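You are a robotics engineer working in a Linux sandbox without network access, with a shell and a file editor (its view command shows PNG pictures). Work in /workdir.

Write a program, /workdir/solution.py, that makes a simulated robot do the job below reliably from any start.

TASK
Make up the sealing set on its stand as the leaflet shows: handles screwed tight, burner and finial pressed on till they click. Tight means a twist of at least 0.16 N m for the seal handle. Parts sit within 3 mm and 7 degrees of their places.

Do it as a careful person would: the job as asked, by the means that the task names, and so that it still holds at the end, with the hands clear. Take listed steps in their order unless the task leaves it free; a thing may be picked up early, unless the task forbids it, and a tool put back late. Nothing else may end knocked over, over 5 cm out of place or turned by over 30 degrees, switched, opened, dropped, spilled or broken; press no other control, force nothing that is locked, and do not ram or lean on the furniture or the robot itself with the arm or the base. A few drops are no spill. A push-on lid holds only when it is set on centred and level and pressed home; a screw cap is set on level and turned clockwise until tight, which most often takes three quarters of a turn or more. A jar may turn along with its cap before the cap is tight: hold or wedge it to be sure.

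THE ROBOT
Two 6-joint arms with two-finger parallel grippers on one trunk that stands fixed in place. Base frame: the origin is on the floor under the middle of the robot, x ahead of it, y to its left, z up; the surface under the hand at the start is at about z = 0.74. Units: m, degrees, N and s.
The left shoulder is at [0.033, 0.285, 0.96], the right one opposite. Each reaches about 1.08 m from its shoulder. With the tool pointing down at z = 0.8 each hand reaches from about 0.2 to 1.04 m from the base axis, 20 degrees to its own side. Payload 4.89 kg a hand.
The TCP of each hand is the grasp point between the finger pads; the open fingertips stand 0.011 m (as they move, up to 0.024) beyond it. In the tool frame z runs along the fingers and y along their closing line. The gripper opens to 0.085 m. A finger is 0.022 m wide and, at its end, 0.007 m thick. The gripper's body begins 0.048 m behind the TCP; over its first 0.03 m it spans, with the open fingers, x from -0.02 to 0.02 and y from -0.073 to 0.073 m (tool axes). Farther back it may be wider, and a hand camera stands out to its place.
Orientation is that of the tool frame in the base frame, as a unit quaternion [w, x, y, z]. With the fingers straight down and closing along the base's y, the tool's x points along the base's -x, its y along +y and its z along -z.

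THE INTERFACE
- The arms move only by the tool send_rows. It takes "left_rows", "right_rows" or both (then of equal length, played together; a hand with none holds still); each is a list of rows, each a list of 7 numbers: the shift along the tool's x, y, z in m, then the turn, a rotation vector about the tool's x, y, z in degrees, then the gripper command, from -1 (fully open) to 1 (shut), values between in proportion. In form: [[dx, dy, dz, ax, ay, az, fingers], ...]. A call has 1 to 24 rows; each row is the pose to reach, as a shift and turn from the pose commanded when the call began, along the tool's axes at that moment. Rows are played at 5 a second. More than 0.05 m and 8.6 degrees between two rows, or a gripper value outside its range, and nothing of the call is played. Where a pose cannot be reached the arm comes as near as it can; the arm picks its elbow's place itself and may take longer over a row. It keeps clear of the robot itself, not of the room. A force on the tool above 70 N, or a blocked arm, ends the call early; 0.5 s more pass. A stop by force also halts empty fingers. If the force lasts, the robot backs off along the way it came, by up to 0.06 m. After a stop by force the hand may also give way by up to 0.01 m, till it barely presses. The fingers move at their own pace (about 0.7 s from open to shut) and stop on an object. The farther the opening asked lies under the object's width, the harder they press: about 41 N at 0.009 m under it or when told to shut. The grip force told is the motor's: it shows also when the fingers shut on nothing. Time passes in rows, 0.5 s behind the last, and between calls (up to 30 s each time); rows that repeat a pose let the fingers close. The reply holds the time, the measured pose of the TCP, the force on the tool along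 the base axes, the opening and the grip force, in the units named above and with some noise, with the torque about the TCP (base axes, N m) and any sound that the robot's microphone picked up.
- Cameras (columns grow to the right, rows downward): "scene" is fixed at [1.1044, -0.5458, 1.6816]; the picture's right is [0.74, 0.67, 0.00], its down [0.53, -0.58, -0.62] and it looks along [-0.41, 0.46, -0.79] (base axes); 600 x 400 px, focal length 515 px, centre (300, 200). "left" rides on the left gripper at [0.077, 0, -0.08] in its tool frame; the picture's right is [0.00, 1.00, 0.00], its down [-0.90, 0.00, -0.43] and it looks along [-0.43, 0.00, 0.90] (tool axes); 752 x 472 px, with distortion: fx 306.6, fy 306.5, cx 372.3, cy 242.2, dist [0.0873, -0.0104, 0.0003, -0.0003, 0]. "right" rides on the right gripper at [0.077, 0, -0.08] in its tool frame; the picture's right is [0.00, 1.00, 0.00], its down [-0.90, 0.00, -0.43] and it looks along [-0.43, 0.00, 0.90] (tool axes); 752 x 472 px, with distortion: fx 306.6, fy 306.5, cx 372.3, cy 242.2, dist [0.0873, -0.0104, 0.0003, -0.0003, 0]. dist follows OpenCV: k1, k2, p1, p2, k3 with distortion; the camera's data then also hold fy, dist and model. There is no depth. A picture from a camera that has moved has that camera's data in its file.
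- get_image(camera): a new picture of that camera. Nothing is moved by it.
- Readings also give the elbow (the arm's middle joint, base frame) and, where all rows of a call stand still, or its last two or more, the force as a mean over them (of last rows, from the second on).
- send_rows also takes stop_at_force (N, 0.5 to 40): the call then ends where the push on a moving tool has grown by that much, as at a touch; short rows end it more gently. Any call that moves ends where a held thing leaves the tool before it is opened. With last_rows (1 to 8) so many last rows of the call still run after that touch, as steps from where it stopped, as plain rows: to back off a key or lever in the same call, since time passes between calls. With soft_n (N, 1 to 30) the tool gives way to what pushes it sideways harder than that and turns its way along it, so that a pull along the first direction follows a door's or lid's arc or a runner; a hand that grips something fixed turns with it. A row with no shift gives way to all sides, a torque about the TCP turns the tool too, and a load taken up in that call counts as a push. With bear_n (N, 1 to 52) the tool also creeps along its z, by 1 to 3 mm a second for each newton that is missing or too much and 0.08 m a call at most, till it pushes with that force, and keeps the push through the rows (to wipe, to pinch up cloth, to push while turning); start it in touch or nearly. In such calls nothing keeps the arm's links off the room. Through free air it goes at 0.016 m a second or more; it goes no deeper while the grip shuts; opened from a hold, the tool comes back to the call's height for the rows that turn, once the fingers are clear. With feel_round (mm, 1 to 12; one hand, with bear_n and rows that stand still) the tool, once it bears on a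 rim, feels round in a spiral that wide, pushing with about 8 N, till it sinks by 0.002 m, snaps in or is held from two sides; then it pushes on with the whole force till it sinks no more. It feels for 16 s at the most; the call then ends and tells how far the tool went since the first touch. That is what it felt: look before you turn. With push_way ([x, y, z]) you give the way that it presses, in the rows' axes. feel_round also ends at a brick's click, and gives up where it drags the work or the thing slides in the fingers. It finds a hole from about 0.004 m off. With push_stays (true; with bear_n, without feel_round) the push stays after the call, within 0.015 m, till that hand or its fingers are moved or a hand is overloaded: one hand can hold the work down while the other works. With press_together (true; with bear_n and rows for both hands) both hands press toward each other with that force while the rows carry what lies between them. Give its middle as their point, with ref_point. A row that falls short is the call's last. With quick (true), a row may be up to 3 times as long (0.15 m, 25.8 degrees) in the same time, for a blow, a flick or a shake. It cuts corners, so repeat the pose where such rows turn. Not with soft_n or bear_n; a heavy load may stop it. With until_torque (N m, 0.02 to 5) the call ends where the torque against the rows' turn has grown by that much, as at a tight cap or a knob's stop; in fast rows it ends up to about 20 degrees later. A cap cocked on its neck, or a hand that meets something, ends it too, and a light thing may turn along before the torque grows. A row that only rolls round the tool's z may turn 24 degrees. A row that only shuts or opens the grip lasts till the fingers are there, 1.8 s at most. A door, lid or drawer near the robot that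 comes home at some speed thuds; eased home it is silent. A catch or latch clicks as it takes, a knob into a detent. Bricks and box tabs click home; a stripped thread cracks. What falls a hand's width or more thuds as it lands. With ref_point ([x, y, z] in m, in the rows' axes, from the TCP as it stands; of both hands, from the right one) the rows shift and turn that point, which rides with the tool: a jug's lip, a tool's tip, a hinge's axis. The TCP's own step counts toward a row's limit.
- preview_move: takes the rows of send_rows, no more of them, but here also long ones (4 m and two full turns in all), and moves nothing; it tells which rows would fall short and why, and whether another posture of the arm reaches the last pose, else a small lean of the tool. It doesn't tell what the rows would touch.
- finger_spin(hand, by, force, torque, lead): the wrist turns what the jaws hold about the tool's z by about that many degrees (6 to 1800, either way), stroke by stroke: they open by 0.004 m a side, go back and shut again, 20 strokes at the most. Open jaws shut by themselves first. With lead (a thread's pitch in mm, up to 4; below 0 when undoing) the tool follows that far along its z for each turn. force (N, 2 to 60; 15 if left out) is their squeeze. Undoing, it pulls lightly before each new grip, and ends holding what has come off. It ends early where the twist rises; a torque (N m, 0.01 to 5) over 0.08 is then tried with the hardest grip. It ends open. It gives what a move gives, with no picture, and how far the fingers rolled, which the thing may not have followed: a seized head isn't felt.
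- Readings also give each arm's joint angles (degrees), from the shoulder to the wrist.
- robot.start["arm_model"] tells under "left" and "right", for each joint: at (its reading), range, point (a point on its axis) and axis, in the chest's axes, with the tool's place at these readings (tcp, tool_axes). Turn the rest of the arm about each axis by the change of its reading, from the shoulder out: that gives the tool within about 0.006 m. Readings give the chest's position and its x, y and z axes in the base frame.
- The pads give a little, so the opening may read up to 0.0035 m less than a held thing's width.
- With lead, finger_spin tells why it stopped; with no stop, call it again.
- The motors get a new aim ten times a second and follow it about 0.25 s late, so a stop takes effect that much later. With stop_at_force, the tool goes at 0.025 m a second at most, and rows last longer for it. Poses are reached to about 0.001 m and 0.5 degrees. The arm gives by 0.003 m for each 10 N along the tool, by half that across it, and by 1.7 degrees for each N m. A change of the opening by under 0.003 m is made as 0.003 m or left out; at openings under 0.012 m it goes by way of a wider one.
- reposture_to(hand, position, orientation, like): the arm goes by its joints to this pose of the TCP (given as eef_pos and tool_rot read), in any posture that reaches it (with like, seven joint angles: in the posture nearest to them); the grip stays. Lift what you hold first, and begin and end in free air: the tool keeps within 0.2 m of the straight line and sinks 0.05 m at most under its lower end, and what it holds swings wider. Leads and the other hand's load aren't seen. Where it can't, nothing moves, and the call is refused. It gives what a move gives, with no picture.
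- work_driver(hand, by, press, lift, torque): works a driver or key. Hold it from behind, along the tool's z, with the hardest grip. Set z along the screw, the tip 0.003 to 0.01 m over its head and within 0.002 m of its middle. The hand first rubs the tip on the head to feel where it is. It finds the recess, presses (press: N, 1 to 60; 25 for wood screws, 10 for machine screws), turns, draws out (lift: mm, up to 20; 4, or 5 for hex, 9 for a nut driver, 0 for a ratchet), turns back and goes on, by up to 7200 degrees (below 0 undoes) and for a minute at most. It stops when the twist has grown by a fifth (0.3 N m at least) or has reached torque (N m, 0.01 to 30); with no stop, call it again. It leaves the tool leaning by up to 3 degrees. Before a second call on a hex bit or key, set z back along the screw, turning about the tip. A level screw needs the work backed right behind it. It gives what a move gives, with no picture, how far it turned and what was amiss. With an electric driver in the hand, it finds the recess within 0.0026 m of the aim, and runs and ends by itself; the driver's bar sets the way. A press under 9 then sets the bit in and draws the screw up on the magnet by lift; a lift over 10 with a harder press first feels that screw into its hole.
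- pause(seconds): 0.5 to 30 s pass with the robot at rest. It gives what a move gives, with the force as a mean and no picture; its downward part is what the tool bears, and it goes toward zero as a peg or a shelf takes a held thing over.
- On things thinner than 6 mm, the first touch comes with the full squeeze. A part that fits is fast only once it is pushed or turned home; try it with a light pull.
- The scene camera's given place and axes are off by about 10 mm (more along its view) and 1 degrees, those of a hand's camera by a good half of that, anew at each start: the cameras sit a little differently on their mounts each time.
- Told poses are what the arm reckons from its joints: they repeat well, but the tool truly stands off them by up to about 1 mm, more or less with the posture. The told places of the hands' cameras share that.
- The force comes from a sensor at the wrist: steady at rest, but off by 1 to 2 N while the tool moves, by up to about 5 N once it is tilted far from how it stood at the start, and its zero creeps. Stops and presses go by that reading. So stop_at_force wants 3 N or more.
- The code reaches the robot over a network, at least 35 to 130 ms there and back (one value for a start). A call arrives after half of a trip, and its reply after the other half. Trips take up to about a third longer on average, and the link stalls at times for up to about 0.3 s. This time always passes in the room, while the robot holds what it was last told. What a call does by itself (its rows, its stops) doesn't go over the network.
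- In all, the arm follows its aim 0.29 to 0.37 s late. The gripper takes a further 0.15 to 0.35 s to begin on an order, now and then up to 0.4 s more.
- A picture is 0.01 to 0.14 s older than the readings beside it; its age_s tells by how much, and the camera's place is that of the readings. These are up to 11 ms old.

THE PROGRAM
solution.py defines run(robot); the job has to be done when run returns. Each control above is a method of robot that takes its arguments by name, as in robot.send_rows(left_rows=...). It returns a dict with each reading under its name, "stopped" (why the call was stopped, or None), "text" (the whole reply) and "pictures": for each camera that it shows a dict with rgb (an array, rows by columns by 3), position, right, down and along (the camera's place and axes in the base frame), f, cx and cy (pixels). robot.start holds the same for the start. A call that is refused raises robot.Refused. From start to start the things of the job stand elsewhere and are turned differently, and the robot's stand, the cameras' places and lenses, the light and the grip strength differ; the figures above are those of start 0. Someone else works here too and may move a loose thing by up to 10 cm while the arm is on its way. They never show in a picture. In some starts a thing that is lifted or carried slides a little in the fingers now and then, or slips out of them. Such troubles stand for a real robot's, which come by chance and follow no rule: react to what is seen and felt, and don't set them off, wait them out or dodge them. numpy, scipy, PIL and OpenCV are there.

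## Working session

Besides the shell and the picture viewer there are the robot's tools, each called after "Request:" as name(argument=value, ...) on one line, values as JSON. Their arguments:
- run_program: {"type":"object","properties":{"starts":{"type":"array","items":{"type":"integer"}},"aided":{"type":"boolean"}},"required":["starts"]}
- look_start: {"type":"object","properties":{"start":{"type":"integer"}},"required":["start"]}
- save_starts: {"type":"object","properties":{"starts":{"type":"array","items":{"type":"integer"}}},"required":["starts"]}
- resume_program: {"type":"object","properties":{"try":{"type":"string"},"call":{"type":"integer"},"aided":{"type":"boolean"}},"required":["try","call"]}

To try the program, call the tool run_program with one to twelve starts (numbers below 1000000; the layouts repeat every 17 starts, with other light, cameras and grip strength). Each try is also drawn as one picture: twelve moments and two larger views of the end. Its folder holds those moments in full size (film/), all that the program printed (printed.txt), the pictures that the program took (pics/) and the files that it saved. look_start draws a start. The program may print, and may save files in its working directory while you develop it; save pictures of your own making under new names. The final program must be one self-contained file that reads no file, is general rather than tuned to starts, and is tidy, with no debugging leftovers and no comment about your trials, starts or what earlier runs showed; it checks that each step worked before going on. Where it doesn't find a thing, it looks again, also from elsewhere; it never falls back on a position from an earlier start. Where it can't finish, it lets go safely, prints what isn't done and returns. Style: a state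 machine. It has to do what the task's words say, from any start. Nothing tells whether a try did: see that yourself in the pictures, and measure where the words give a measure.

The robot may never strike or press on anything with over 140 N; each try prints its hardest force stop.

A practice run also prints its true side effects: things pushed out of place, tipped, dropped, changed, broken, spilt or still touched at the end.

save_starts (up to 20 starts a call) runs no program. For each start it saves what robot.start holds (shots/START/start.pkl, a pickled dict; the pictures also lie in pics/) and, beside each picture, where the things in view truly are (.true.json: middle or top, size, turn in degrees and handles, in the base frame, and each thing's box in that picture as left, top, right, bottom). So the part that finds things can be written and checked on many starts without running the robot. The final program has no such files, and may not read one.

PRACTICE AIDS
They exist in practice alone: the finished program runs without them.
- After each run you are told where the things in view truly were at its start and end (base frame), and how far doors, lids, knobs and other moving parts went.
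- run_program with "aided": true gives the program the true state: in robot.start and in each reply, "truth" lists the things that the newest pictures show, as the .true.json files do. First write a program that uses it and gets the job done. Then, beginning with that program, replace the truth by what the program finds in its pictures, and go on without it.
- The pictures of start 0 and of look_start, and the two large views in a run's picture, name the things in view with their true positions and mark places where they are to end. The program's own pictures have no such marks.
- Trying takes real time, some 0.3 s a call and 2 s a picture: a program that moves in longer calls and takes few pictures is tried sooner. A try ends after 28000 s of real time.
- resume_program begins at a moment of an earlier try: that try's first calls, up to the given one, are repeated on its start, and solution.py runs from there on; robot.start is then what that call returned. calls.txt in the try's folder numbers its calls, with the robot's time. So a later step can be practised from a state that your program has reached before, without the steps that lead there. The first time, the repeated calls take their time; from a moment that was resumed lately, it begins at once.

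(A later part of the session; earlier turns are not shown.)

View /workdir/dev/img/sc0.png

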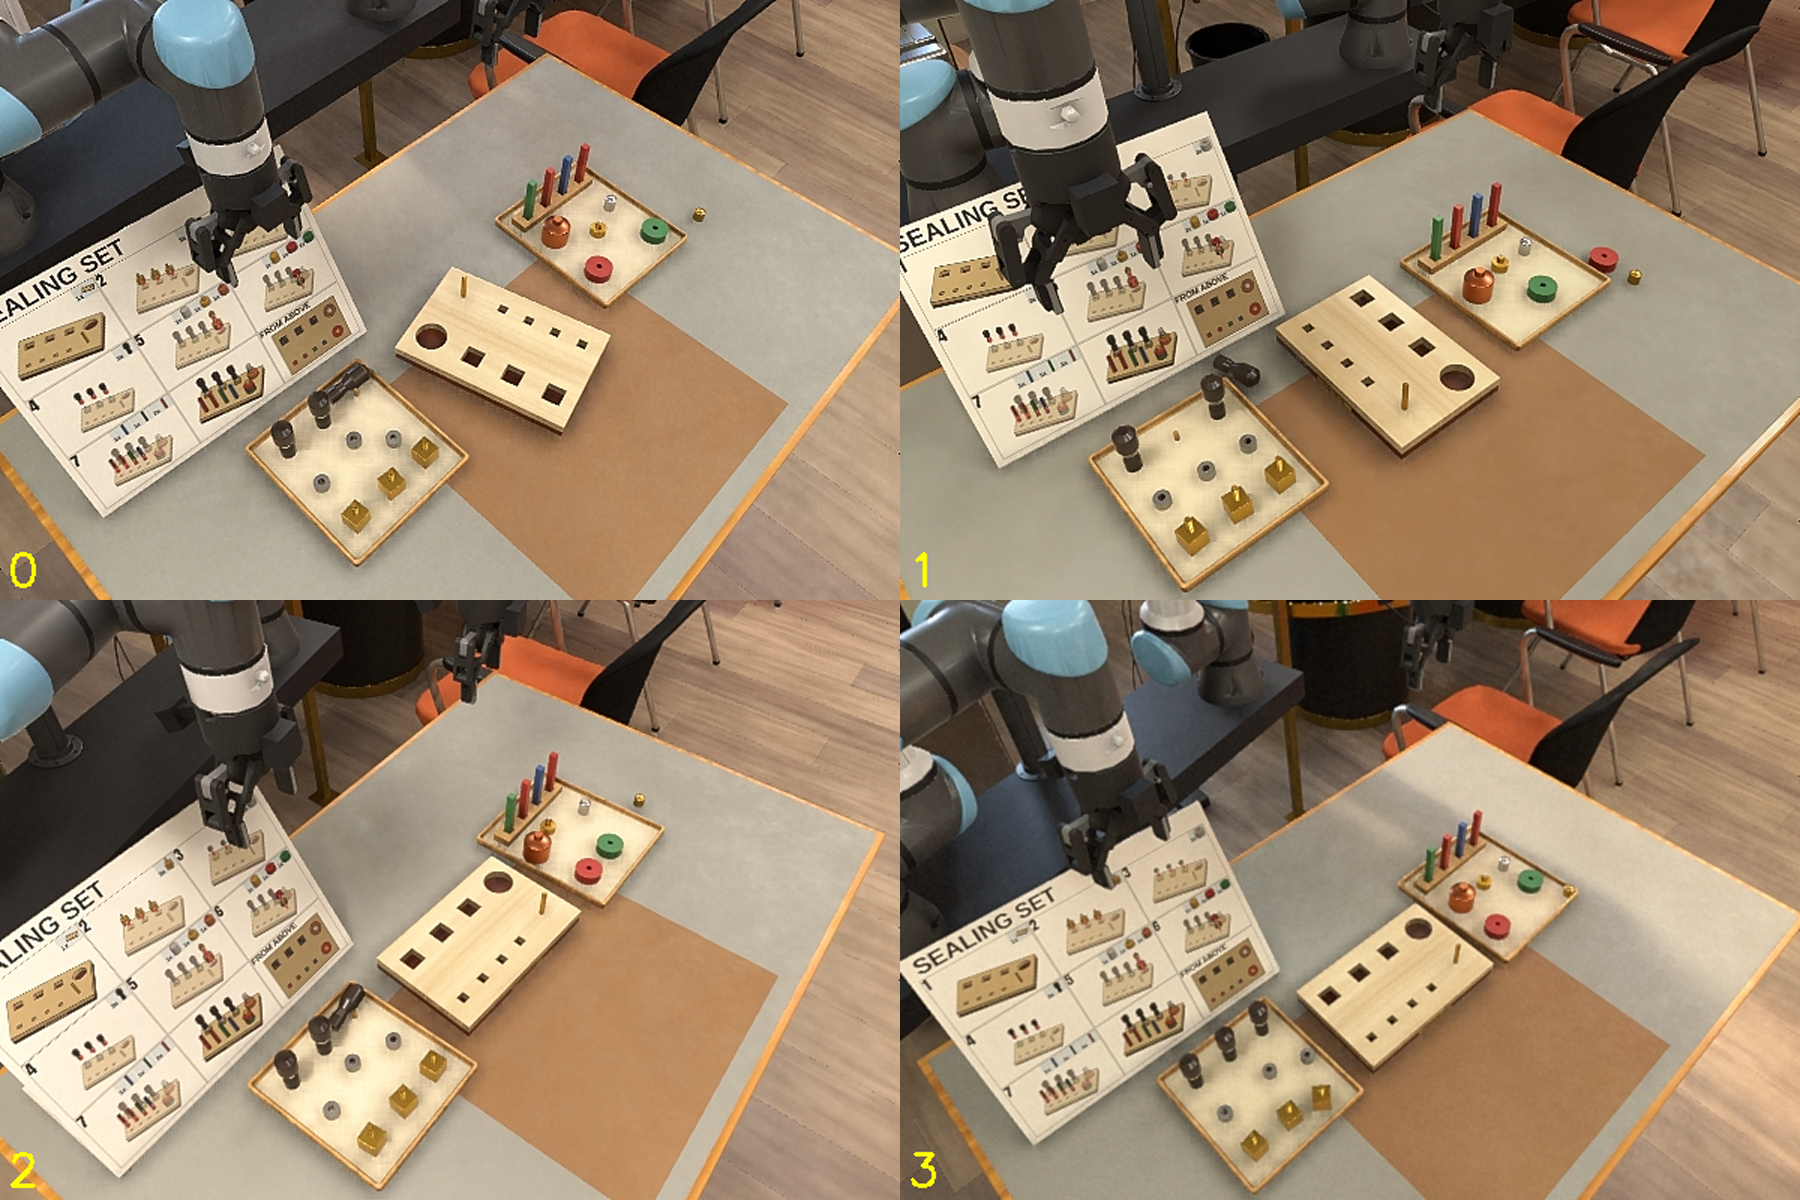

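View /workdir/dev/img/sc1.png

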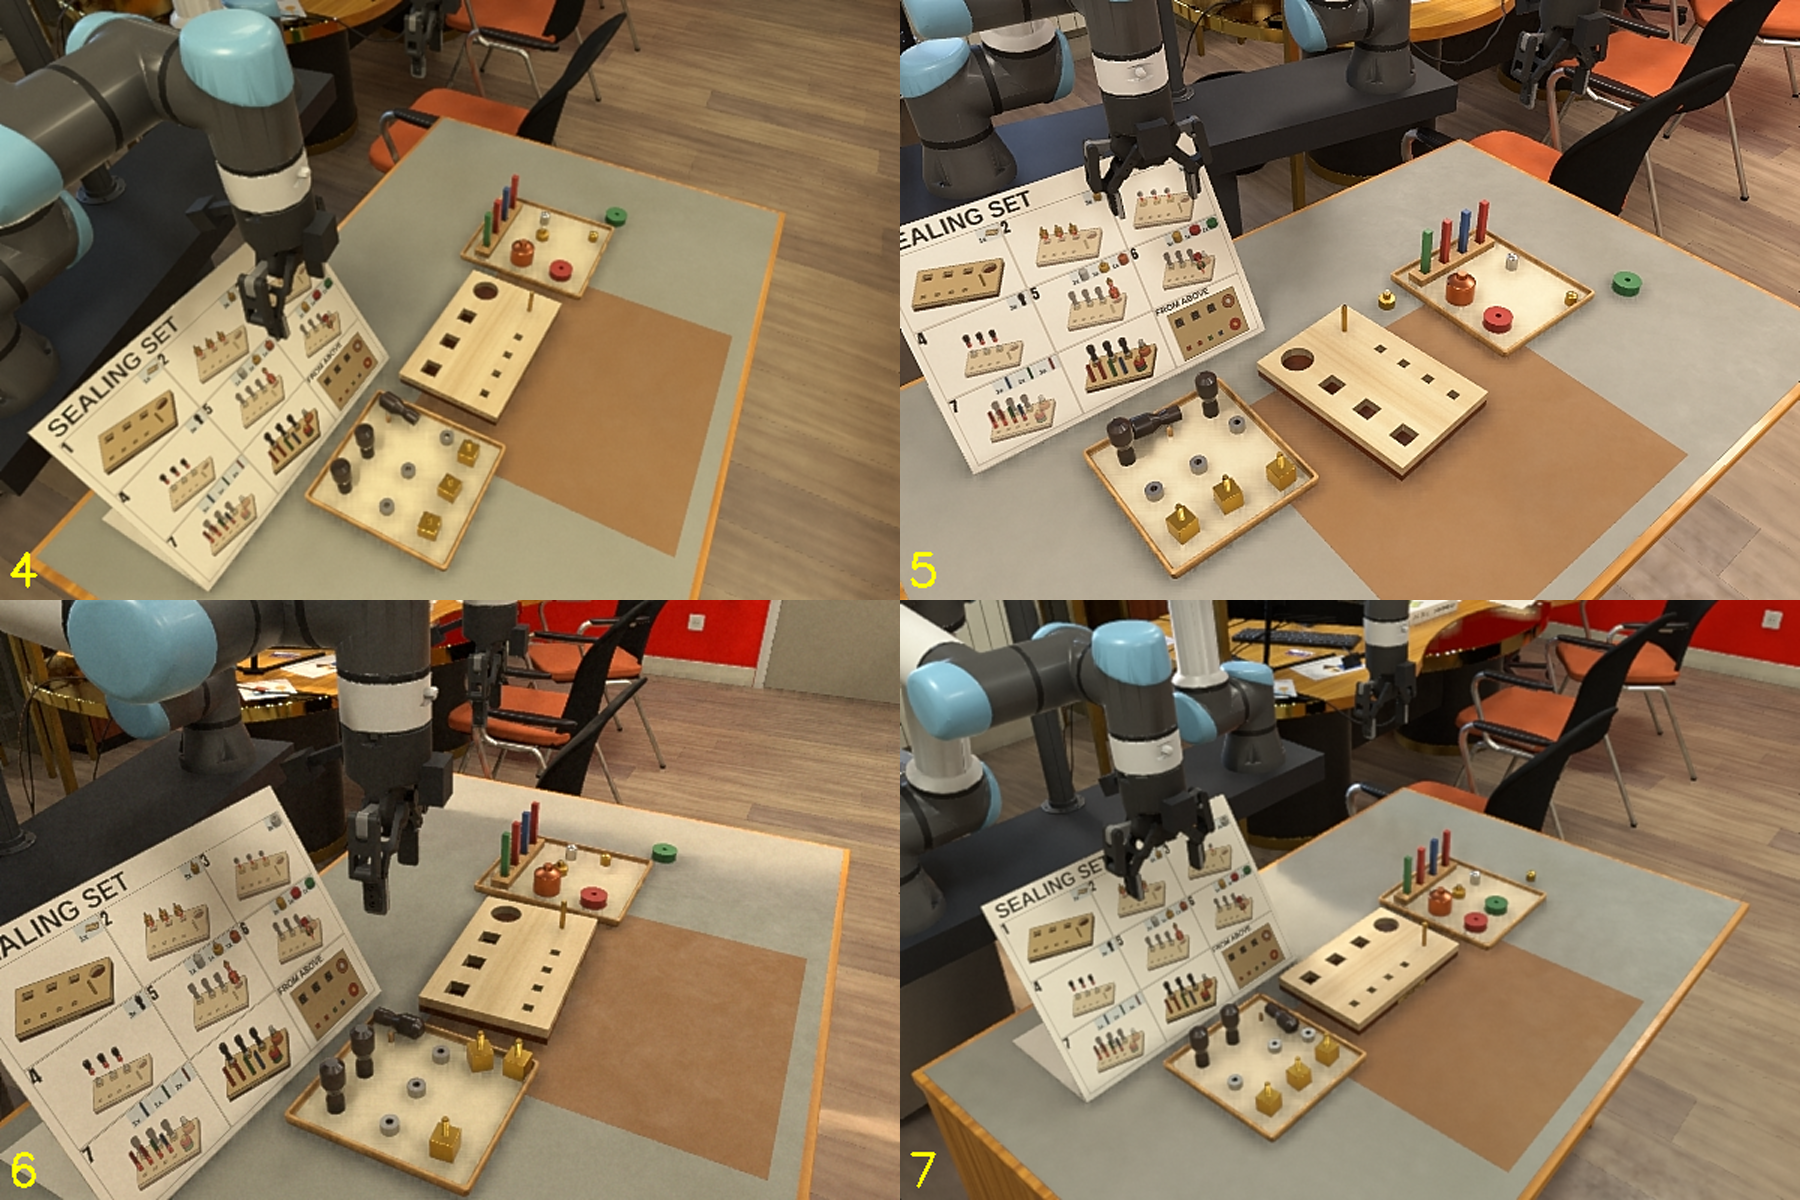

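View /workdir/dev/img/sc2.png

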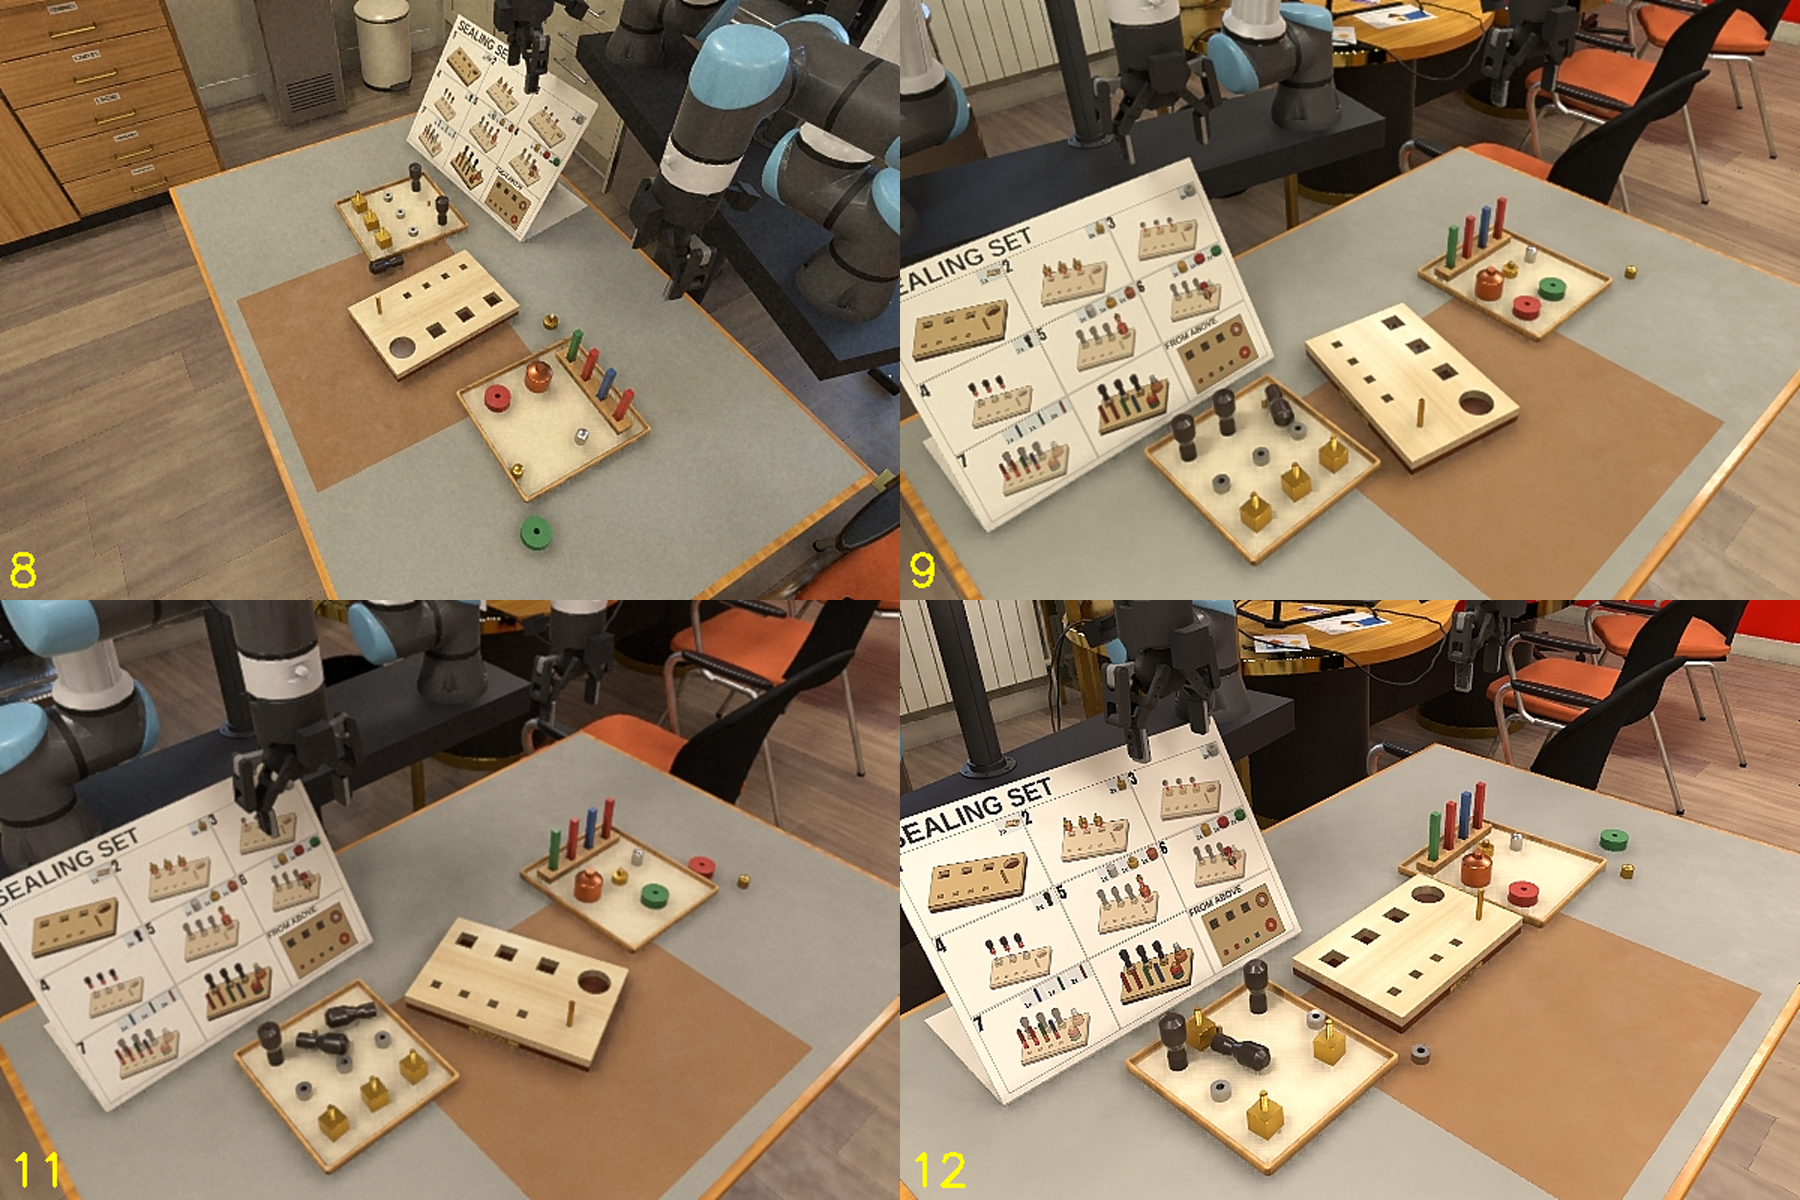

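View /workdir/dev/img/sc3.png

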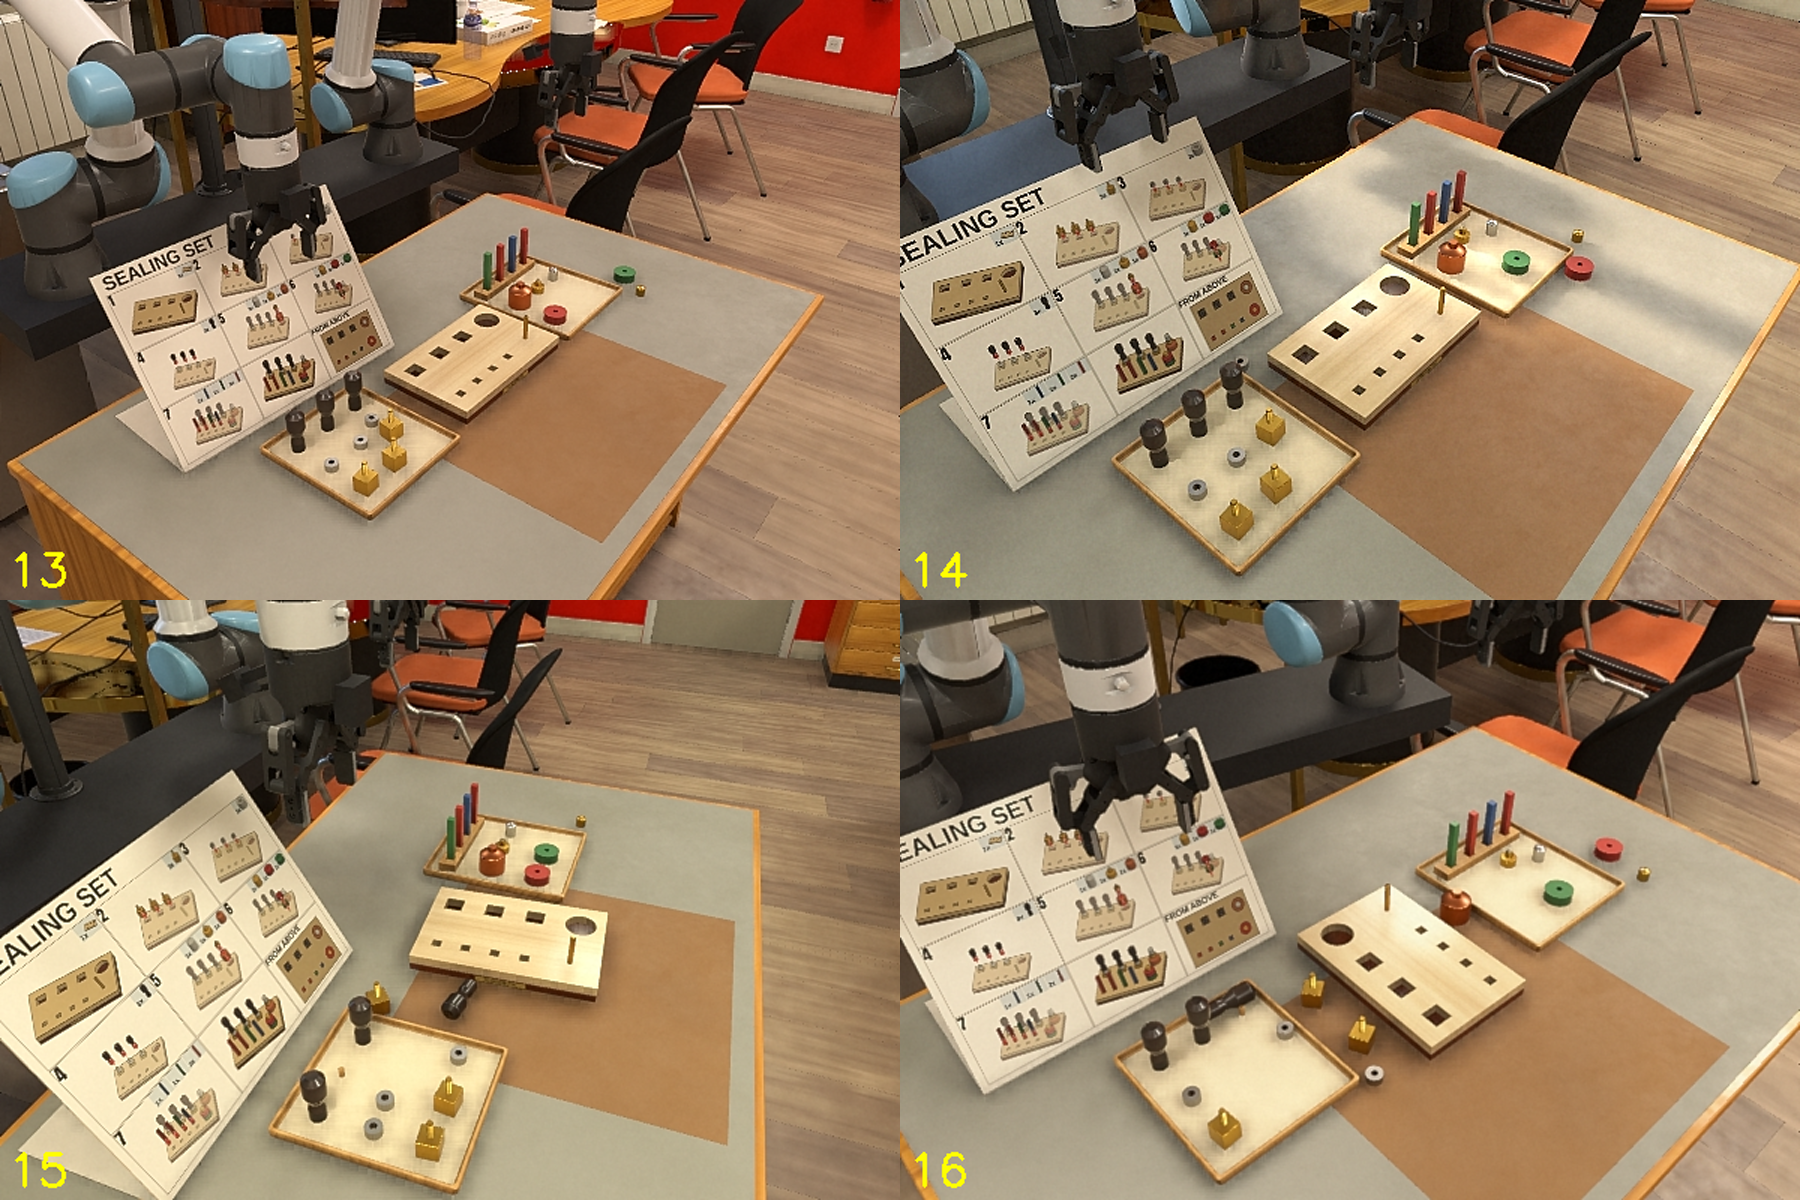

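```bash
cd /workdir; cat > dev/t1.py <<'E'
import json,os,pickle
for s in range(17):
    if not os.path.exists(f'shots/{s}'): continue
    T={}
    for c in ['scene','left','right']:
        for t in json.load(open(f'shots/{s}/pics/000_{c}.true.json'))['things']:
            T[(t['name'],tuple(t['centre']))]=t
    d=pickle.load(open(f'shots/{s}/start.pkl','rb'))
    print('==',s,d['left_eef_pos'],d['right_eef_pos'],d['chest position'], d['pictures']['left']['f'], d['pictures']['right']['f'],d['pictures']['left']['dist'])
    if s in (0,3,11,13,16):
      for k,t in sorted(T.items()):
        print('   ',t['name'],t['centre'],t['size'],t['yaw'],t['tilt'],t['foot_top_z'],{a:b for a,b in t.items() if a not in('name','centre','size','yaw','tilt','foot_top_z','box')})
    else:
      for k,t in sorted(T.items()):
        if 'stand' in t['name'] or t['tilt']>0: print('   ',t['name'],t['centre'],t['size'],t['yaw'],t['tilt'],t['foot_top_z'])
E
python3 dev/t1.py
```

```text
== 0 [0.5663, 0.1827, 1.0584] [0.5697, -0.2665, 1.0146] [0.0001, 0.0001, 0.96] 306.6 306.6 [ 0.0873 -0.0104  0.0003 -0.0003  0.    ]
    lamp snuffer [0.711, 0.305, 0.758] [0.019, 0.019, 0.026] 85.0 0 [0.745, 0.771] {}
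    ribbon spool [0.778, 0.176, 0.753] [0.041, 0.041, 0.017] 85.0 0 [0.745, 0.762] {}
    ribbon spool [0.798, 0.304, 0.753] [0.041, 0.041, 0.017] -4.0 0 [0.745, 0.762] {}
    seal die [0.785, -0.354, 0.769] [0.026, 0.026, 0.049] 94.0 0 [0.745, 0.794] {}
    seal die [0.788, -0.294, 0.769] [0.026, 0.026, 0.049] 83.0 0 [0.745, 0.794] {}
    seal die [0.79, -0.234, 0.769] [0.026, 0.026, 0.049] 91.0 0 [0.745, 0.794] {}
    seal ferrule [0.706, -0.282, 0.751] [0.021, 0.021, 0.012] -107.0 0 [0.745, 0.757] {}
    seal ferrule [0.72, -0.352, 0.751] [0.021, 0.021, 0.012] 88.0 0 [0.745, 0.757] {}
    seal ferrule [0.744, -0.246, 0.751] [0.021, 0.021, 0.012] -104.0 0 [0.745, 0.757] {}
    seal handle [0.652, -0.349, 0.779] [0.028, 0.028, 0.068] 88.0 0 [0.745, 0.813] {}
    sealing stand [0.759, -0.035, 0.777] [0.26, 0.17, 0.074] -167.0 0 [0.74, 0.814] {}
    spirit lamp [0.685, 0.187, 0.769] [0.044, 0.044, 0.049] 176.0 0 [0.745, 0.794] {}
    wax baton [0.629, 0.187, 0.79] [0.012, 0.012, 0.09] 85.0 0 [0.745, 0.835] {}
    wax baton [0.633, 0.229, 0.79] [0.012, 0.012, 0.09] 85.0 0 [0.745, 0.835] {}
    wax baton [0.637, 0.27, 0.79] [0.012, 0.012, 0.09] 85.0 0 [0.745, 0.835] {}
    wax baton [0.64, 0.312, 0.79] [0.012, 0.012, 0.09] 85.0 0 [0.745, 0.835] {}
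== 1 [0.5857, 0.1095, 1.0411] [0.6731, -0.4187, 1.0864] [0.0001, 0.0, 0.96] 306.6 306.6 [ 0.0873 -0.0104  0.0003 -0.0003  0.    ]
    sealing stand [0.677, -0.092, 0.777] [0.26, 0.17, 0.074] 0.0 0 [0.74, 0.814]
== 2 [0.6146, 0.1989, 1.0161] [0.5226, -0.2025, 1.0712] [0.0001, 0.0, 0.96] 306.6 306.6 [ 0.0873 -0.0104  0.0003 -0.0003  0.    ]
    sealing stand [0.723, -0.044, 0.777] [0.26, 0.17, 0.074] 73.0 0 [0.74, 0.814]
== 3 [0.604, 0.2911, 1.0768] [0.5014, -0.2499, 1.0824] [-0.0, -0.0001, 0.9601] 306.6 306.6 [ 0.0873 -0.0104  0.0003 -0.0003  0.    ]
    lamp snuffer [0.79, 0.275, 0.758] [0.019, 0.019, 0.026] 77.0 0 [0.745, 0.771] {}
    ribbon spool [0.839, 0.138, 0.753] [0.041, 0.041, 0.017] 77.0 0 [0.745, 0.762] {}
    ribbon spool [0.845, 0.262, 0.753] [0.041, 0.041, 0.017] -21.0 0 [0.745, 0.762] {}
    seal die [0.722, -0.369, 0.769] [0.026, 0.026, 0.049] 82.0 0 [0.745, 0.794] {}
    seal die [0.736, -0.311, 0.769] [0.026, 0.026, 0.049] 71.0 0 [0.745, 0.794] {}
    seal die [0.759, -0.267, 0.769] [0.026, 0.026, 0.049] 36.0 0 [0.745, 0.794] {}
    seal ferrule [0.658, -0.353, 0.751] [0.021, 0.021, 0.012] 76.0 0 [0.745, 0.757] {}
    seal ferrule [0.672, -0.27, 0.751] [0.021, 0.021, 0.012] -7.0 0 [0.745, 0.757] {}
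    seal ferrule [0.704, -0.223, 0.751] [0.021, 0.021, 0.012] 144.0 0 [0.745, 0.757] {}
    seal handle [0.592, -0.337, 0.779] [0.028, 0.028, 0.068] 76.0 0 [0.745, 0.813] {}
    sealing stand [0.75, -0.046, 0.777] [0.26, 0.17, 0.074] 75.0 0 [0.74, 0.814] {}
    spirit lamp [0.763, 0.158, 0.769] [0.044, 0.044, 0.049] 77.0 0 [0.745, 0.794] {}
    wax baton [0.693, 0.169, 0.79] [0.012, 0.012, 0.09] 77.0 0 [0.745, 0.835] {}
    wax baton [0.702, 0.21, 0.79] [0.012, 0.012, 0.09] 77.0 0 [0.745, 0.835] {}
    wax baton [0.711, 0.25, 0.79] [0.012, 0.012, 0.09] 77.0 0 [0.745, 0.835] {}
    wax baton [0.721, 0.291, 0.79] [0.012, 0.012, 0.09] 77.0 0 [0.745, 0.835] {}
== 4 [0.5244, 0.1978, 1.0722] [0.557, -0.3587, 1.0729] [-0.0002, -0.0001, 0.9601] 306.6 306.6 [ 0.0873 -0.0104  0.0003 -0.0003  0.    ]
    sealing stand [0.717, -0.11, 0.777] [0.26, 0.17, 0.074] 78.0 0 [0.74, 0.814]
== 5 [0.6785, 0.3257, 1.0351] [0.6031, -0.2324, 0.9904] [0.0001, -0.0, 0.9601] 306.6 306.6 [ 0.0873 -0.0104  0.0003 -0.0003  0.    ]
    sealing stand [0.807, -0.044, 0.777] [0.26, 0.17, 0.074] -163.0 0 [0.74, 0.814]
== 6 [0.6631, 0.1946, 1.0286] [0.6885, -0.3029, 1.0283] [-0.0, -0.0002, 0.9599] 306.6 306.6 [ 0.0873 -0.0104  0.0003 -0.0003  0.    ]
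    sealing stand [0.761, -0.037, 0.777] [0.26, 0.17, 0.074] 83.0 0 [0.74, 0.814]
== 7 [0.5349, 0.3206, 1.0381] [0.6807, -0.2895, 1.0673] [0.0, -0.0, 0.9599] 306.6 306.6 [ 0.0873 -0.0104  0.0003 -0.0003  0.    ]
    sealing stand [0.735, 0.039, 0.777] [0.26, 0.17, 0.074] 90.0 0 [0.74, 0.814]
== 8 [0.5261, 0.4749, 1.0425] [0.5603, 0.0337, 1.0691] [-0.0001, 0.0, 0.96] 306.6 306.6 [ 0.0873 -0.0104  0.0003 -0.0003  0.    ]
    sealing stand [0.771, 0.259, 0.777] [0.26, 0.17, 0.074] 20.0 0 [0.74, 0.814]
== 9 [0.6706, 0.414, 1.061] [0.5565, -0.0668, 1.0651] [-0.0001, -0.0001, 0.9601] 306.6 306.6 [ 0.0873 -0.0104  0.0003 -0.0003  0.    ]
    sealing stand [0.793, 0.134, 0.777] [0.26, 0.17, 0.074] -2.0 0 [0.74, 0.814]
== 11 [0.5489, 0.2364, 1.0068] [0.5946, -0.2388, 1.0676] [-0.0, 0.0001, 0.96] 306.6 306.6 [ 0.0873 -0.0104  0.0003 -0.0003  0.    ]
    lamp snuffer [0.666, 0.301, 0.758] [0.019, 0.019, 0.026] 90.0 0 [0.745, 0.771] {}
    ribbon spool [0.744, 0.248, 0.753] [0.041, 0.041, 0.017] 90.0 0 [0.745, 0.762] {}
    ribbon spool [0.747, 0.364, 0.748] [0.041, 0.041, 0.017] 24.0 0 [0.74, 0.757] {}
    seal die [0.753, -0.356, 0.769] [0.026, 0.026, 0.049] 96.0 0 [0.745, 0.794] {}
    seal die [0.753, -0.296, 0.769] [0.026, 0.026, 0.049] 85.0 0 [0.745, 0.794] {}
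    seal die [0.753, -0.236, 0.769] [0.026, 0.026, 0.049] 93.0 0 [0.745, 0.794] {}
    seal ferrule [0.687, -0.356, 0.751] [0.021, 0.021, 0.012] 90.0 0 [0.745, 0.757] {}
    seal ferrule [0.687, -0.296, 0.751] [0.021, 0.021, 0.012] 90.0 0 [0.745, 0.757] {}
    seal ferrule [0.687, -0.236, 0.751] [0.021, 0.021, 0.012] 90.0 0 [0.745, 0.757] {}
    seal handle [0.619, -0.356, 0.779] [0.028, 0.028, 0.068] 90.0 0 [0.745, 0.813] {}
    sealing stand [0.741, -0.044, 0.777] [0.26, 0.17, 0.074] 24.0 0 [0.74, 0.814] {}
    spirit lamp [0.666, 0.181, 0.769] [0.044, 0.044, 0.049] 90.0 0 [0.745, 0.794] {}
    wax baton [0.595, 0.176, 0.79] [0.012, 0.012, 0.09] 90.0 0 [0.745, 0.835] {}
    wax baton [0.595, 0.218, 0.79] [0.012, 0.012, 0.09] 90.0 0 [0.745, 0.835] {}
    wax baton [0.595, 0.26, 0.79] [0.012, 0.012, 0.09] 90.0 0 [0.745, 0.835] {}
    wax baton [0.595, 0.302, 0.79] [0.012, 0.012, 0.09] 90.0 0 [0.745, 0.835] {}
== 12 [0.689, 0.2575, 1.021] [0.5306, -0.1801, 1.0465] [-0.0001, -0.0, 0.96] 306.6 306.6 [ 0.0873 -0.0104  0.0003 -0.0003  0.    ]
    sealing stand [0.745, -0.02, 0.777] [0.26, 0.17, 0.074] 81.0 0 [0.74, 0.814]
== 13 [0.6667, 0.2666, 1.0725] [0.6293, -0.3505, 1.0167] [0.0001, 0.0001, 0.96] 306.6 306.6 [ 0.0873 -0.0104  0.0003 -0.0003  0.    ]
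    lamp snuffer [0.675, 0.248, 0.758] [0.019, 0.019, 0.026] 95.0 0 [0.745, 0.771] {}
    ribbon spool [0.762, 0.133, 0.753] [0.041, 0.041, 0.017] 95.0 0 [0.745, 0.762] {}
    ribbon spool [0.774, 0.352, 0.748] [0.041, 0.041, 0.017] -15.0 0 [0.74, 0.757] {}
    seal die [0.767, -0.291, 0.769] [0.026, 0.026, 0.049] 176.0 0 [0.745, 0.794] {}
    seal die [0.815, -0.333, 0.769] [0.026, 0.026, 0.049] 89.0 0 [0.745, 0.794] {}
    seal die [0.819, -0.393, 0.769] [0.026, 0.026, 0.049] 100.0 0 [0.745, 0.794] {}
    seal ferrule [0.725, -0.292, 0.751] [0.021, 0.021, 0.012] 144.0 0 [0.745, 0.757] {}
    seal ferrule [0.749, -0.337, 0.751] [0.021, 0.021, 0.012] 94.0 0 [0.745, 0.757] {}
    seal ferrule [0.753, -0.397, 0.751] [0.021, 0.021, 0.012] 94.0 0 [0.745, 0.757] {}
    seal handle [0.685, -0.402, 0.779] [0.028, 0.028, 0.068] 94.0 0 [0.745, 0.813] {}
    sealing stand [0.741, -0.071, 0.777] [0.26, 0.17, 0.074] 93.0 0 [0.74, 0.814] {}
    spirit lamp [0.684, 0.129, 0.769] [0.044, 0.044, 0.049] 95.0 0 [0.745, 0.794] {}
    wax baton [0.604, 0.244, 0.79] [0.012, 0.012, 0.09] 95.0 0 [0.745, 0.835] {}
    wax baton [0.607, 0.202, 0.79] [0.012, 0.012, 0.09] 95.0 0 [0.745, 0.835] {}
    wax baton [0.61, 0.16, 0.79] [0.012, 0.012, 0.09] 95.0 0 [0.745, 0.835] {}
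    wax baton [0.614, 0.118, 0.79] [0.012, 0.012, 0.09] 95.0 0 [0.745, 0.835] {}
== 14 [0.5894, 0.1354, 1.0336] [0.504, -0.2456, 1.0366] [0.0001, 0.0003, 0.96] 306.6 306.6 [ 0.0873 -0.0104  0.0003 -0.0003  0.    ]
    sealing stand [0.746, -0.068, 0.777] [0.26, 0.17, 0.074] 90.0 0 [0.74, 0.814]
== 15 [0.5173, 0.2157, 1.064] [0.6645, -0.2708, 1.0793] [-0.0, -0.0001, 0.9601] 306.6 306.6 [ 0.0873 -0.0104  0.0003 -0.0003  0.    ]
    sealing stand [0.806, -0.039, 0.777] [0.26, 0.17, 0.074] 7.0 0 [0.74, 0.814]
== 16 [0.5117, 0.3789, 1.0544] [0.6658, -0.2131, 1.0472] [-0.0001, -0.0001, 0.96] 306.6 306.6 [ 0.0873 -0.0104  0.0003 -0.0003  0.    ]
    lamp snuffer [0.609, 0.402, 0.758] [0.019, 0.019, 0.026] 102.0 0 [0.745, 0.771] {}
    ribbon spool [0.649, 0.512, 0.748] [0.041, 0.041, 0.017] 146.0 0 [0.74, 0.757] {}
    ribbon spool [0.696, 0.366, 0.753] [0.041, 0.041, 0.017] 102.0 0 [0.745, 0.762] {}
    seal die [0.694, -0.043, 0.764] [0.026, 0.026, 0.049] -129.0 0 [0.74, 0.789] {}
    seal die [0.789, -0.026, 0.764] [0.026, 0.026, 0.049] 128.0 0 [0.74, 0.789] {}
    seal die [0.828, -0.223, 0.769] [0.026, 0.026, 0.049] 108.0 0 [0.745, 0.794] {}
    seal ferrule [0.729, -0.101, 0.751] [0.021, 0.021, 0.012] -171.0 0 [0.745, 0.757] {}
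    seal ferrule [0.764, -0.237, 0.751] [0.021, 0.021, 0.012] 102.0 0 [0.745, 0.757] {}
    seal ferrule [0.84, -0.04, 0.746] [0.021, 0.021, 0.012] -11.0 0 [0.74, 0.752] {}
    seal handle [0.697, -0.251, 0.779] [0.028, 0.028, 0.068] 102.0 0 [0.745, 0.813] {}
    sealing stand [0.709, 0.092, 0.777] [0.26, 0.17, 0.074] -170.0 0 [0.74, 0.814] {}
    spirit lamp [0.65, 0.213, 0.764] [0.044, 0.044, 0.049] -81.0 0 [0.74, 0.789] {}
    wax baton [0.539, 0.389, 0.79] [0.012, 0.012, 0.09] 102.0 0 [0.745, 0.835] {}
    wax baton [0.548, 0.348, 0.79] [0.012, 0.012, 0.09] 102.0 0 [0.745, 0.835] {}
    wax baton [0.556, 0.306, 0.79] [0.012, 0.012, 0.09] 102.0 0 [0.745, 0.835] {}
    wax baton [0.565, 0.265, 0.79] [0.012, 0.012, 0.09] 102.0 0 [0.745, 0.835] {}
```

```bash
cd /workdir; cat > dev/xlib.py <<'E'
import numpy as np, time, pickle, os, cv2
from scipy.spatial.transform import Rotation as Rot
DOWN=np.array([[-1.,0,0],[0,1,0],[0,0,-1]])
def q2R(q): return Rot.from_quat([q[1],q[2],q[3],q[0]]).as_matrix()
def Rz(d): return Rot.from_euler('z',d,degrees=True).as_matrix()
def Ry(d): return Rot.from_euler('y',d,degrees=True).as_matrix()
def Rx(d): return Rot.from_euler('x',d,degrees=True).as_matrix()
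def ori(yaw,pitch=0,roll=0): return Rz(yaw)@DOWN@Ry(pitch)@Rx(roll)
def gcmd(w): return float(np.clip(1-2*w/0.085,-1,1))
def brief(r,s):
    return f"t={r['time_s']} p={r[s+'_eef_pos']} q={r[s+'_tool_rot']} F={r[s+'_force']} T={r[s+'_ft_torque']} w={r[s+'_grip_width']} gf={r[s+'_grip_force']} j={r[s+'_joint angles']} stop={r['stopped']}"
def extra(r):
    return [l for l in r['text'].split('\n') if not l.startswith(('left_','right_','chest','time_s'))]
N=[0]
class Arm:
    def __init__(s,robot,side):
        s.robot=robot; s.side=side; s.r=robot.start; s.sync()
        s.g=gcmd(s.r[side+'_grip_width']) if s.r[side+'_grip_force']<5 else 1.0
    def sync(s):
        s.p=np.array(s.r[s.side+'_eef_pos']); s.R=q2R(s.r[s.side+'_tool_rot'])
    def move(s,p=None,R=None,g=None,v=0.045,w=8,hold=0,show=True,**kw):
        p=s.p if p is None else np.array(p,float); R=s.R if R is None else R
        if g is not None: s.g=g
        rv=Rot.from_matrix(s.R.T@R).as_rotvec(degrees=True)
        n=int(max(1,np.ceil(np.linalg.norm(p-s.p)/v),np.ceil(np.linalg.norm(rv)/w)))
        p0,R0=s.p.copy(),s.R.copy()
        P=[(p0+(p-p0)*i/n,R0@Rot.from_rotvec(rv*i/n,degrees=True).as_matrix()) for i in range(1,n+1)]
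        P+=[P[-1]]*hold
        for k in range(0,len(P),24):
            ch=P[k:k+24]
            rows=[[*map(float,s.R.T@(a-s.p)),*map(float,Rot.from_matrix(s.R.T@b).as_rotvec(degrees=True)),s.g] for a,b in ch]
            t=time.time()
            s.r=s.robot.send_rows(**{s.side+'_rows':rows},**kw)
            s.p,s.R=ch[-1]
            if show: print(s.side,'move',np.round(p,4),kw,brief(s.r,s.side),extra(s.r),list(s.r.get('pictures',{})),'%.1fs'%(time.time()-t))
            if s.r['stopped'] or kw.get('bear_n') or kw.get('soft_n'):
                s.sync()
                if s.r['stopped']: break
        return s.r
    def look(s,name,cam=None):
        cam=cam or s.side
        t=time.time()
        r=s.robot.get_image(camera=cam)
        d={k:v for k,v in r.items()}
        d['last']={k:v for k,v in s.r.items() if k!='pictures'}
        pickle.dump(d,open(name+'.pkl','wb'))
        cv2.imwrite(name+'.png',r['pictures'][cam]['rgb'][:,:,::-1])
        if N[0]==0: print(r['text'],r.keys(),time.time()-t)
        N[0]+=1
        return r
E
cat > dev/e1.py <<'E'
def run(robot):
    print(os.getcwd(),os.path.exists('/workdir/dev/xlib.py'),[a for a in dir(robot) if not a.startswith('_')])
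    R=Arm(robot,'right'); L=Arm(robot,'left')
    L.move([0.5,0.45,1.1])
    R.move([0.72,-0.3,1.05])
    R.move(R=ori(90))
    R.move(R=ori(172))
    R.look('a0')
    R.move([0.66,-0.3,1.0],ori(172,-25)); R.look('a1')
    for i,(x,y,z) in enumerate([(0.60,-0.42,0.97),(0.60,-0.30,0.97),(0.60,-0.2,0.97),(0.63,-0.2,0.90),(0.63,-0.3,0.90),(0.63,-0.42,0.90)]):
        R.move([x,y,z],ori(172,-25)); R.look('b%d'%i)
    R.look('s','scene')
E
cat dev/xlib.py dev/e1.py > solution.py
```

```text
(no output)
```

Request:
run_program(starts=[0])

```text
start 0: the program ran to its end; ended at 19 s after 20 calls; force stops 0; side effects: none; picture: runs/003_start0/film.png
truly, at the start (base frame, m): sealing stand middle [0.759, -0.035, 0.777], turned -167.0 degrees; seal die middle [0.785, -0.354, 0.769], turned 94.0 degrees; seal ferrule middle [0.72, -0.352, 0.751], turned 88.0 degrees; seal die middle [0.788, -0.294, 0.769], turned 83.0 degrees; seal ferrule middle [0.706, -0.282, 0.751], turned -107.0 degrees; seal die middle [0.79, -0.234, 0.769], turned 91.0 degrees; seal ferrule middle [0.744, -0.246, 0.751], turned -104.0 degrees; spirit lamp middle [0.685, 0.187, 0.769], turned 176.0 degrees; lamp snuffer middle [0.711, 0.305, 0.758], turned 85.0 degrees; ribbon spool middle [0.798, 0.304, 0.753], turned -4.0 degrees; ribbon spool middle [0.778, 0.176, 0.753], turned 85.0 degrees; wax baton middle [0.64, 0.312, 0.79], turned 85.0 degrees; wax baton middle [0.633, 0.229, 0.79], turned 85.0 degrees; wax baton middle [0.629, 0.187, 0.79], turned 85.0 degrees; wax baton middle [0.637, 0.27, 0.79], turned 85.0 degrees; seal handle middle [0.652, -0.349, 0.779], turned 88.0 degrees
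truly, at the end (base frame, m): sealing stand middle [0.759, -0.035, 0.777], turned -167.0 degrees; seal die middle [0.785, -0.354, 0.769], turned 94.0 degrees; seal ferrule middle [0.72, -0.352, 0.751], turned 88.0 degrees; seal die middle [0.788, -0.294, 0.769], turned 83.0 degrees; seal ferrule middle [0.706, -0.282, 0.751], turned -107.0 degrees; seal die middle [0.79, -0.234, 0.769], turned 91.0 degrees; seal ferrule middle [0.744, -0.246, 0.751], turned -104.0 degrees; spirit lamp middle [0.685, 0.187, 0.769], turned 176.0 degrees; lamp snuffer middle [0.711, 0.305, 0.758], turned 85.0 degrees; ribbon spool middle [0.798, 0.304, 0.753], turned -4.0 degrees; ribbon spool middle [0.778, 0.176, 0.753], turned 85.0 degrees; wax baton middle [0.64, 0.312, 0.79], turned 85.0 degrees; wax baton middle [0.633, 0.229, 0.79], turned 85.0 degrees; wax baton middle [0.629, 0.187, 0.79], turned 85.0 degrees; wax baton middle [0.637, 0.27, 0.79], turned 85.0 degrees; seal handle middle [0.652, -0.349, 0.779], turned 88.0 degrees
.4 p=[0.72, -0.3, 1.0499] q=[0.003, 0.998, -0.068, 0.0] F=[0.0, -0.4, -0.3] T=[0.06, 0.0, 0.0] w=0.0853 gf=0.1 j=[-1.1, 23.6, 0.0, 74.9, 98.5, 90.3, -173.3] stop=None ["right joints allow a turn about the tool's z of: [340.0, 0.0]"] [] 4.7s
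taken dict_keys(['stopped', 'text', 'taken', 'pictures']) 1.158686637878418
right move [ 0.66 -0.3   1.  ] {} t=11.1 p=[0.6602, -0.2996, 1.0] q=[-0.014, 0.974, -0.067, -0.215] F=[0.1, -0.8, -0.4] T=[0.13, 0.06, -0.09] w=0.0853 gf=0.0 j=[-2.2, 30.9, 0.0, 68.3, 74.5, 87.7, -174.9] stop=None ["right joints allow a turn about the tool's z of: [350.0, 0.0]"] [] 2.4s
right move [ 0.6  -0.42  0.97] {} t=12.0 p=[0.6499, -0.3187, 0.9951] q=[-0.009, 0.974, -0.073, -0.215] F=[0.0, -0.4, -0.3] T=[0.07, 0.03, -0.05] w=0.0853 gf=0.1 j=[-3.7, 29.3, 0.0, 71.6, 76.1, 88.7, -175.4] stop=None ['right hand out of reach, approached as far as the arm can: row 1 (row 1: joint 6 at its end (1 is at the shoulder); short by 0.013 m and 1.0 degrees)', "right joints allow a turn about the tool's z of: [350.0, 0.0]"] [] 1.4s
right move [ 0.6  -0.3   0.97] {} t=13.5 p=[0.651, -0.1981, 0.9938] q=[-0.009, 0.974, -0.072, -0.215] F=[0.6, -0.8, 0.0] T=[0.15, 0.09, -0.08] w=0.0853 gf=0.0 j=[6.2, 33.1, 0.0, 65.9, 74.7, 84.7, -166.4] stop=None ["right joints allow a turn about the tool's z of: [340.0, 0.0]"] [] 2.3s
right move [ 0.6  -0.2   0.97] {} t=14.8 p=[0.6524, -0.0983, 0.9923] q=[-0.008, 0.974, -0.072, -0.215] F=[0.4, -0.6, -0.5] T=[0.1, 0.09, -0.06] w=0.0853 gf=0.0 j=[14.0, 38.8, 0.0, 57.0, 72.3, 81.6, -159.3] stop=None ["right joints allow a turn about the tool's z of: [330.0, -10.0]"] [] 1.8s
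right move [ 0.63 -0.2   0.9 ] {} t=15.9 p=[0.683, -0.0994, 0.9227] q=[-0.01, 0.974, -0.073, -0.215] F=[0.4, -0.3, -0.8] T=[0.06, 0.14, -0.04] w=0.0853 gf=0.2 j=[13.3, 45.0, 0.0, 56.6, 78.0, 81.7, -159.9] stop=None ["right joints allow a turn about the tool's z of: [330.0, -10.0]"] [] 1.4s
right move [ 0.63 -0.3   0.9 ] {} t=17.3 p=[0.6812, -0.1992, 0.9241] q=[-0.012, 0.974, -0.073, -0.215] F=[0.3, -0.3, -0.2] T=[0.07, 0.08, -0.05] w=0.0853 gf=0.0 j=[5.7, 39.4, 0.0, 65.9, 81.0, 84.4, -166.8] stop=None ["right joints allow a turn about the tool's z of: [340.0, 0.0]"] [] 2.1s
right move [ 0.63 -0.42  0.9 ] {} t=18.6 p=[0.6803, -0.3201, 0.9256] q=[-0.013, 0.974, -0.073, -0.215] F=[0.4, 0.1, -0.7] T=[0.02, 0.13, -0.03] w=0.0853 gf=0.1 j=[-3.8, 35.9, 0.0, 71.5, 82.6, 88.3, -175.6] stop=None ["right joints allow a turn about the tool's z of: [350.0, 0.0]"] [] 1.8s
```

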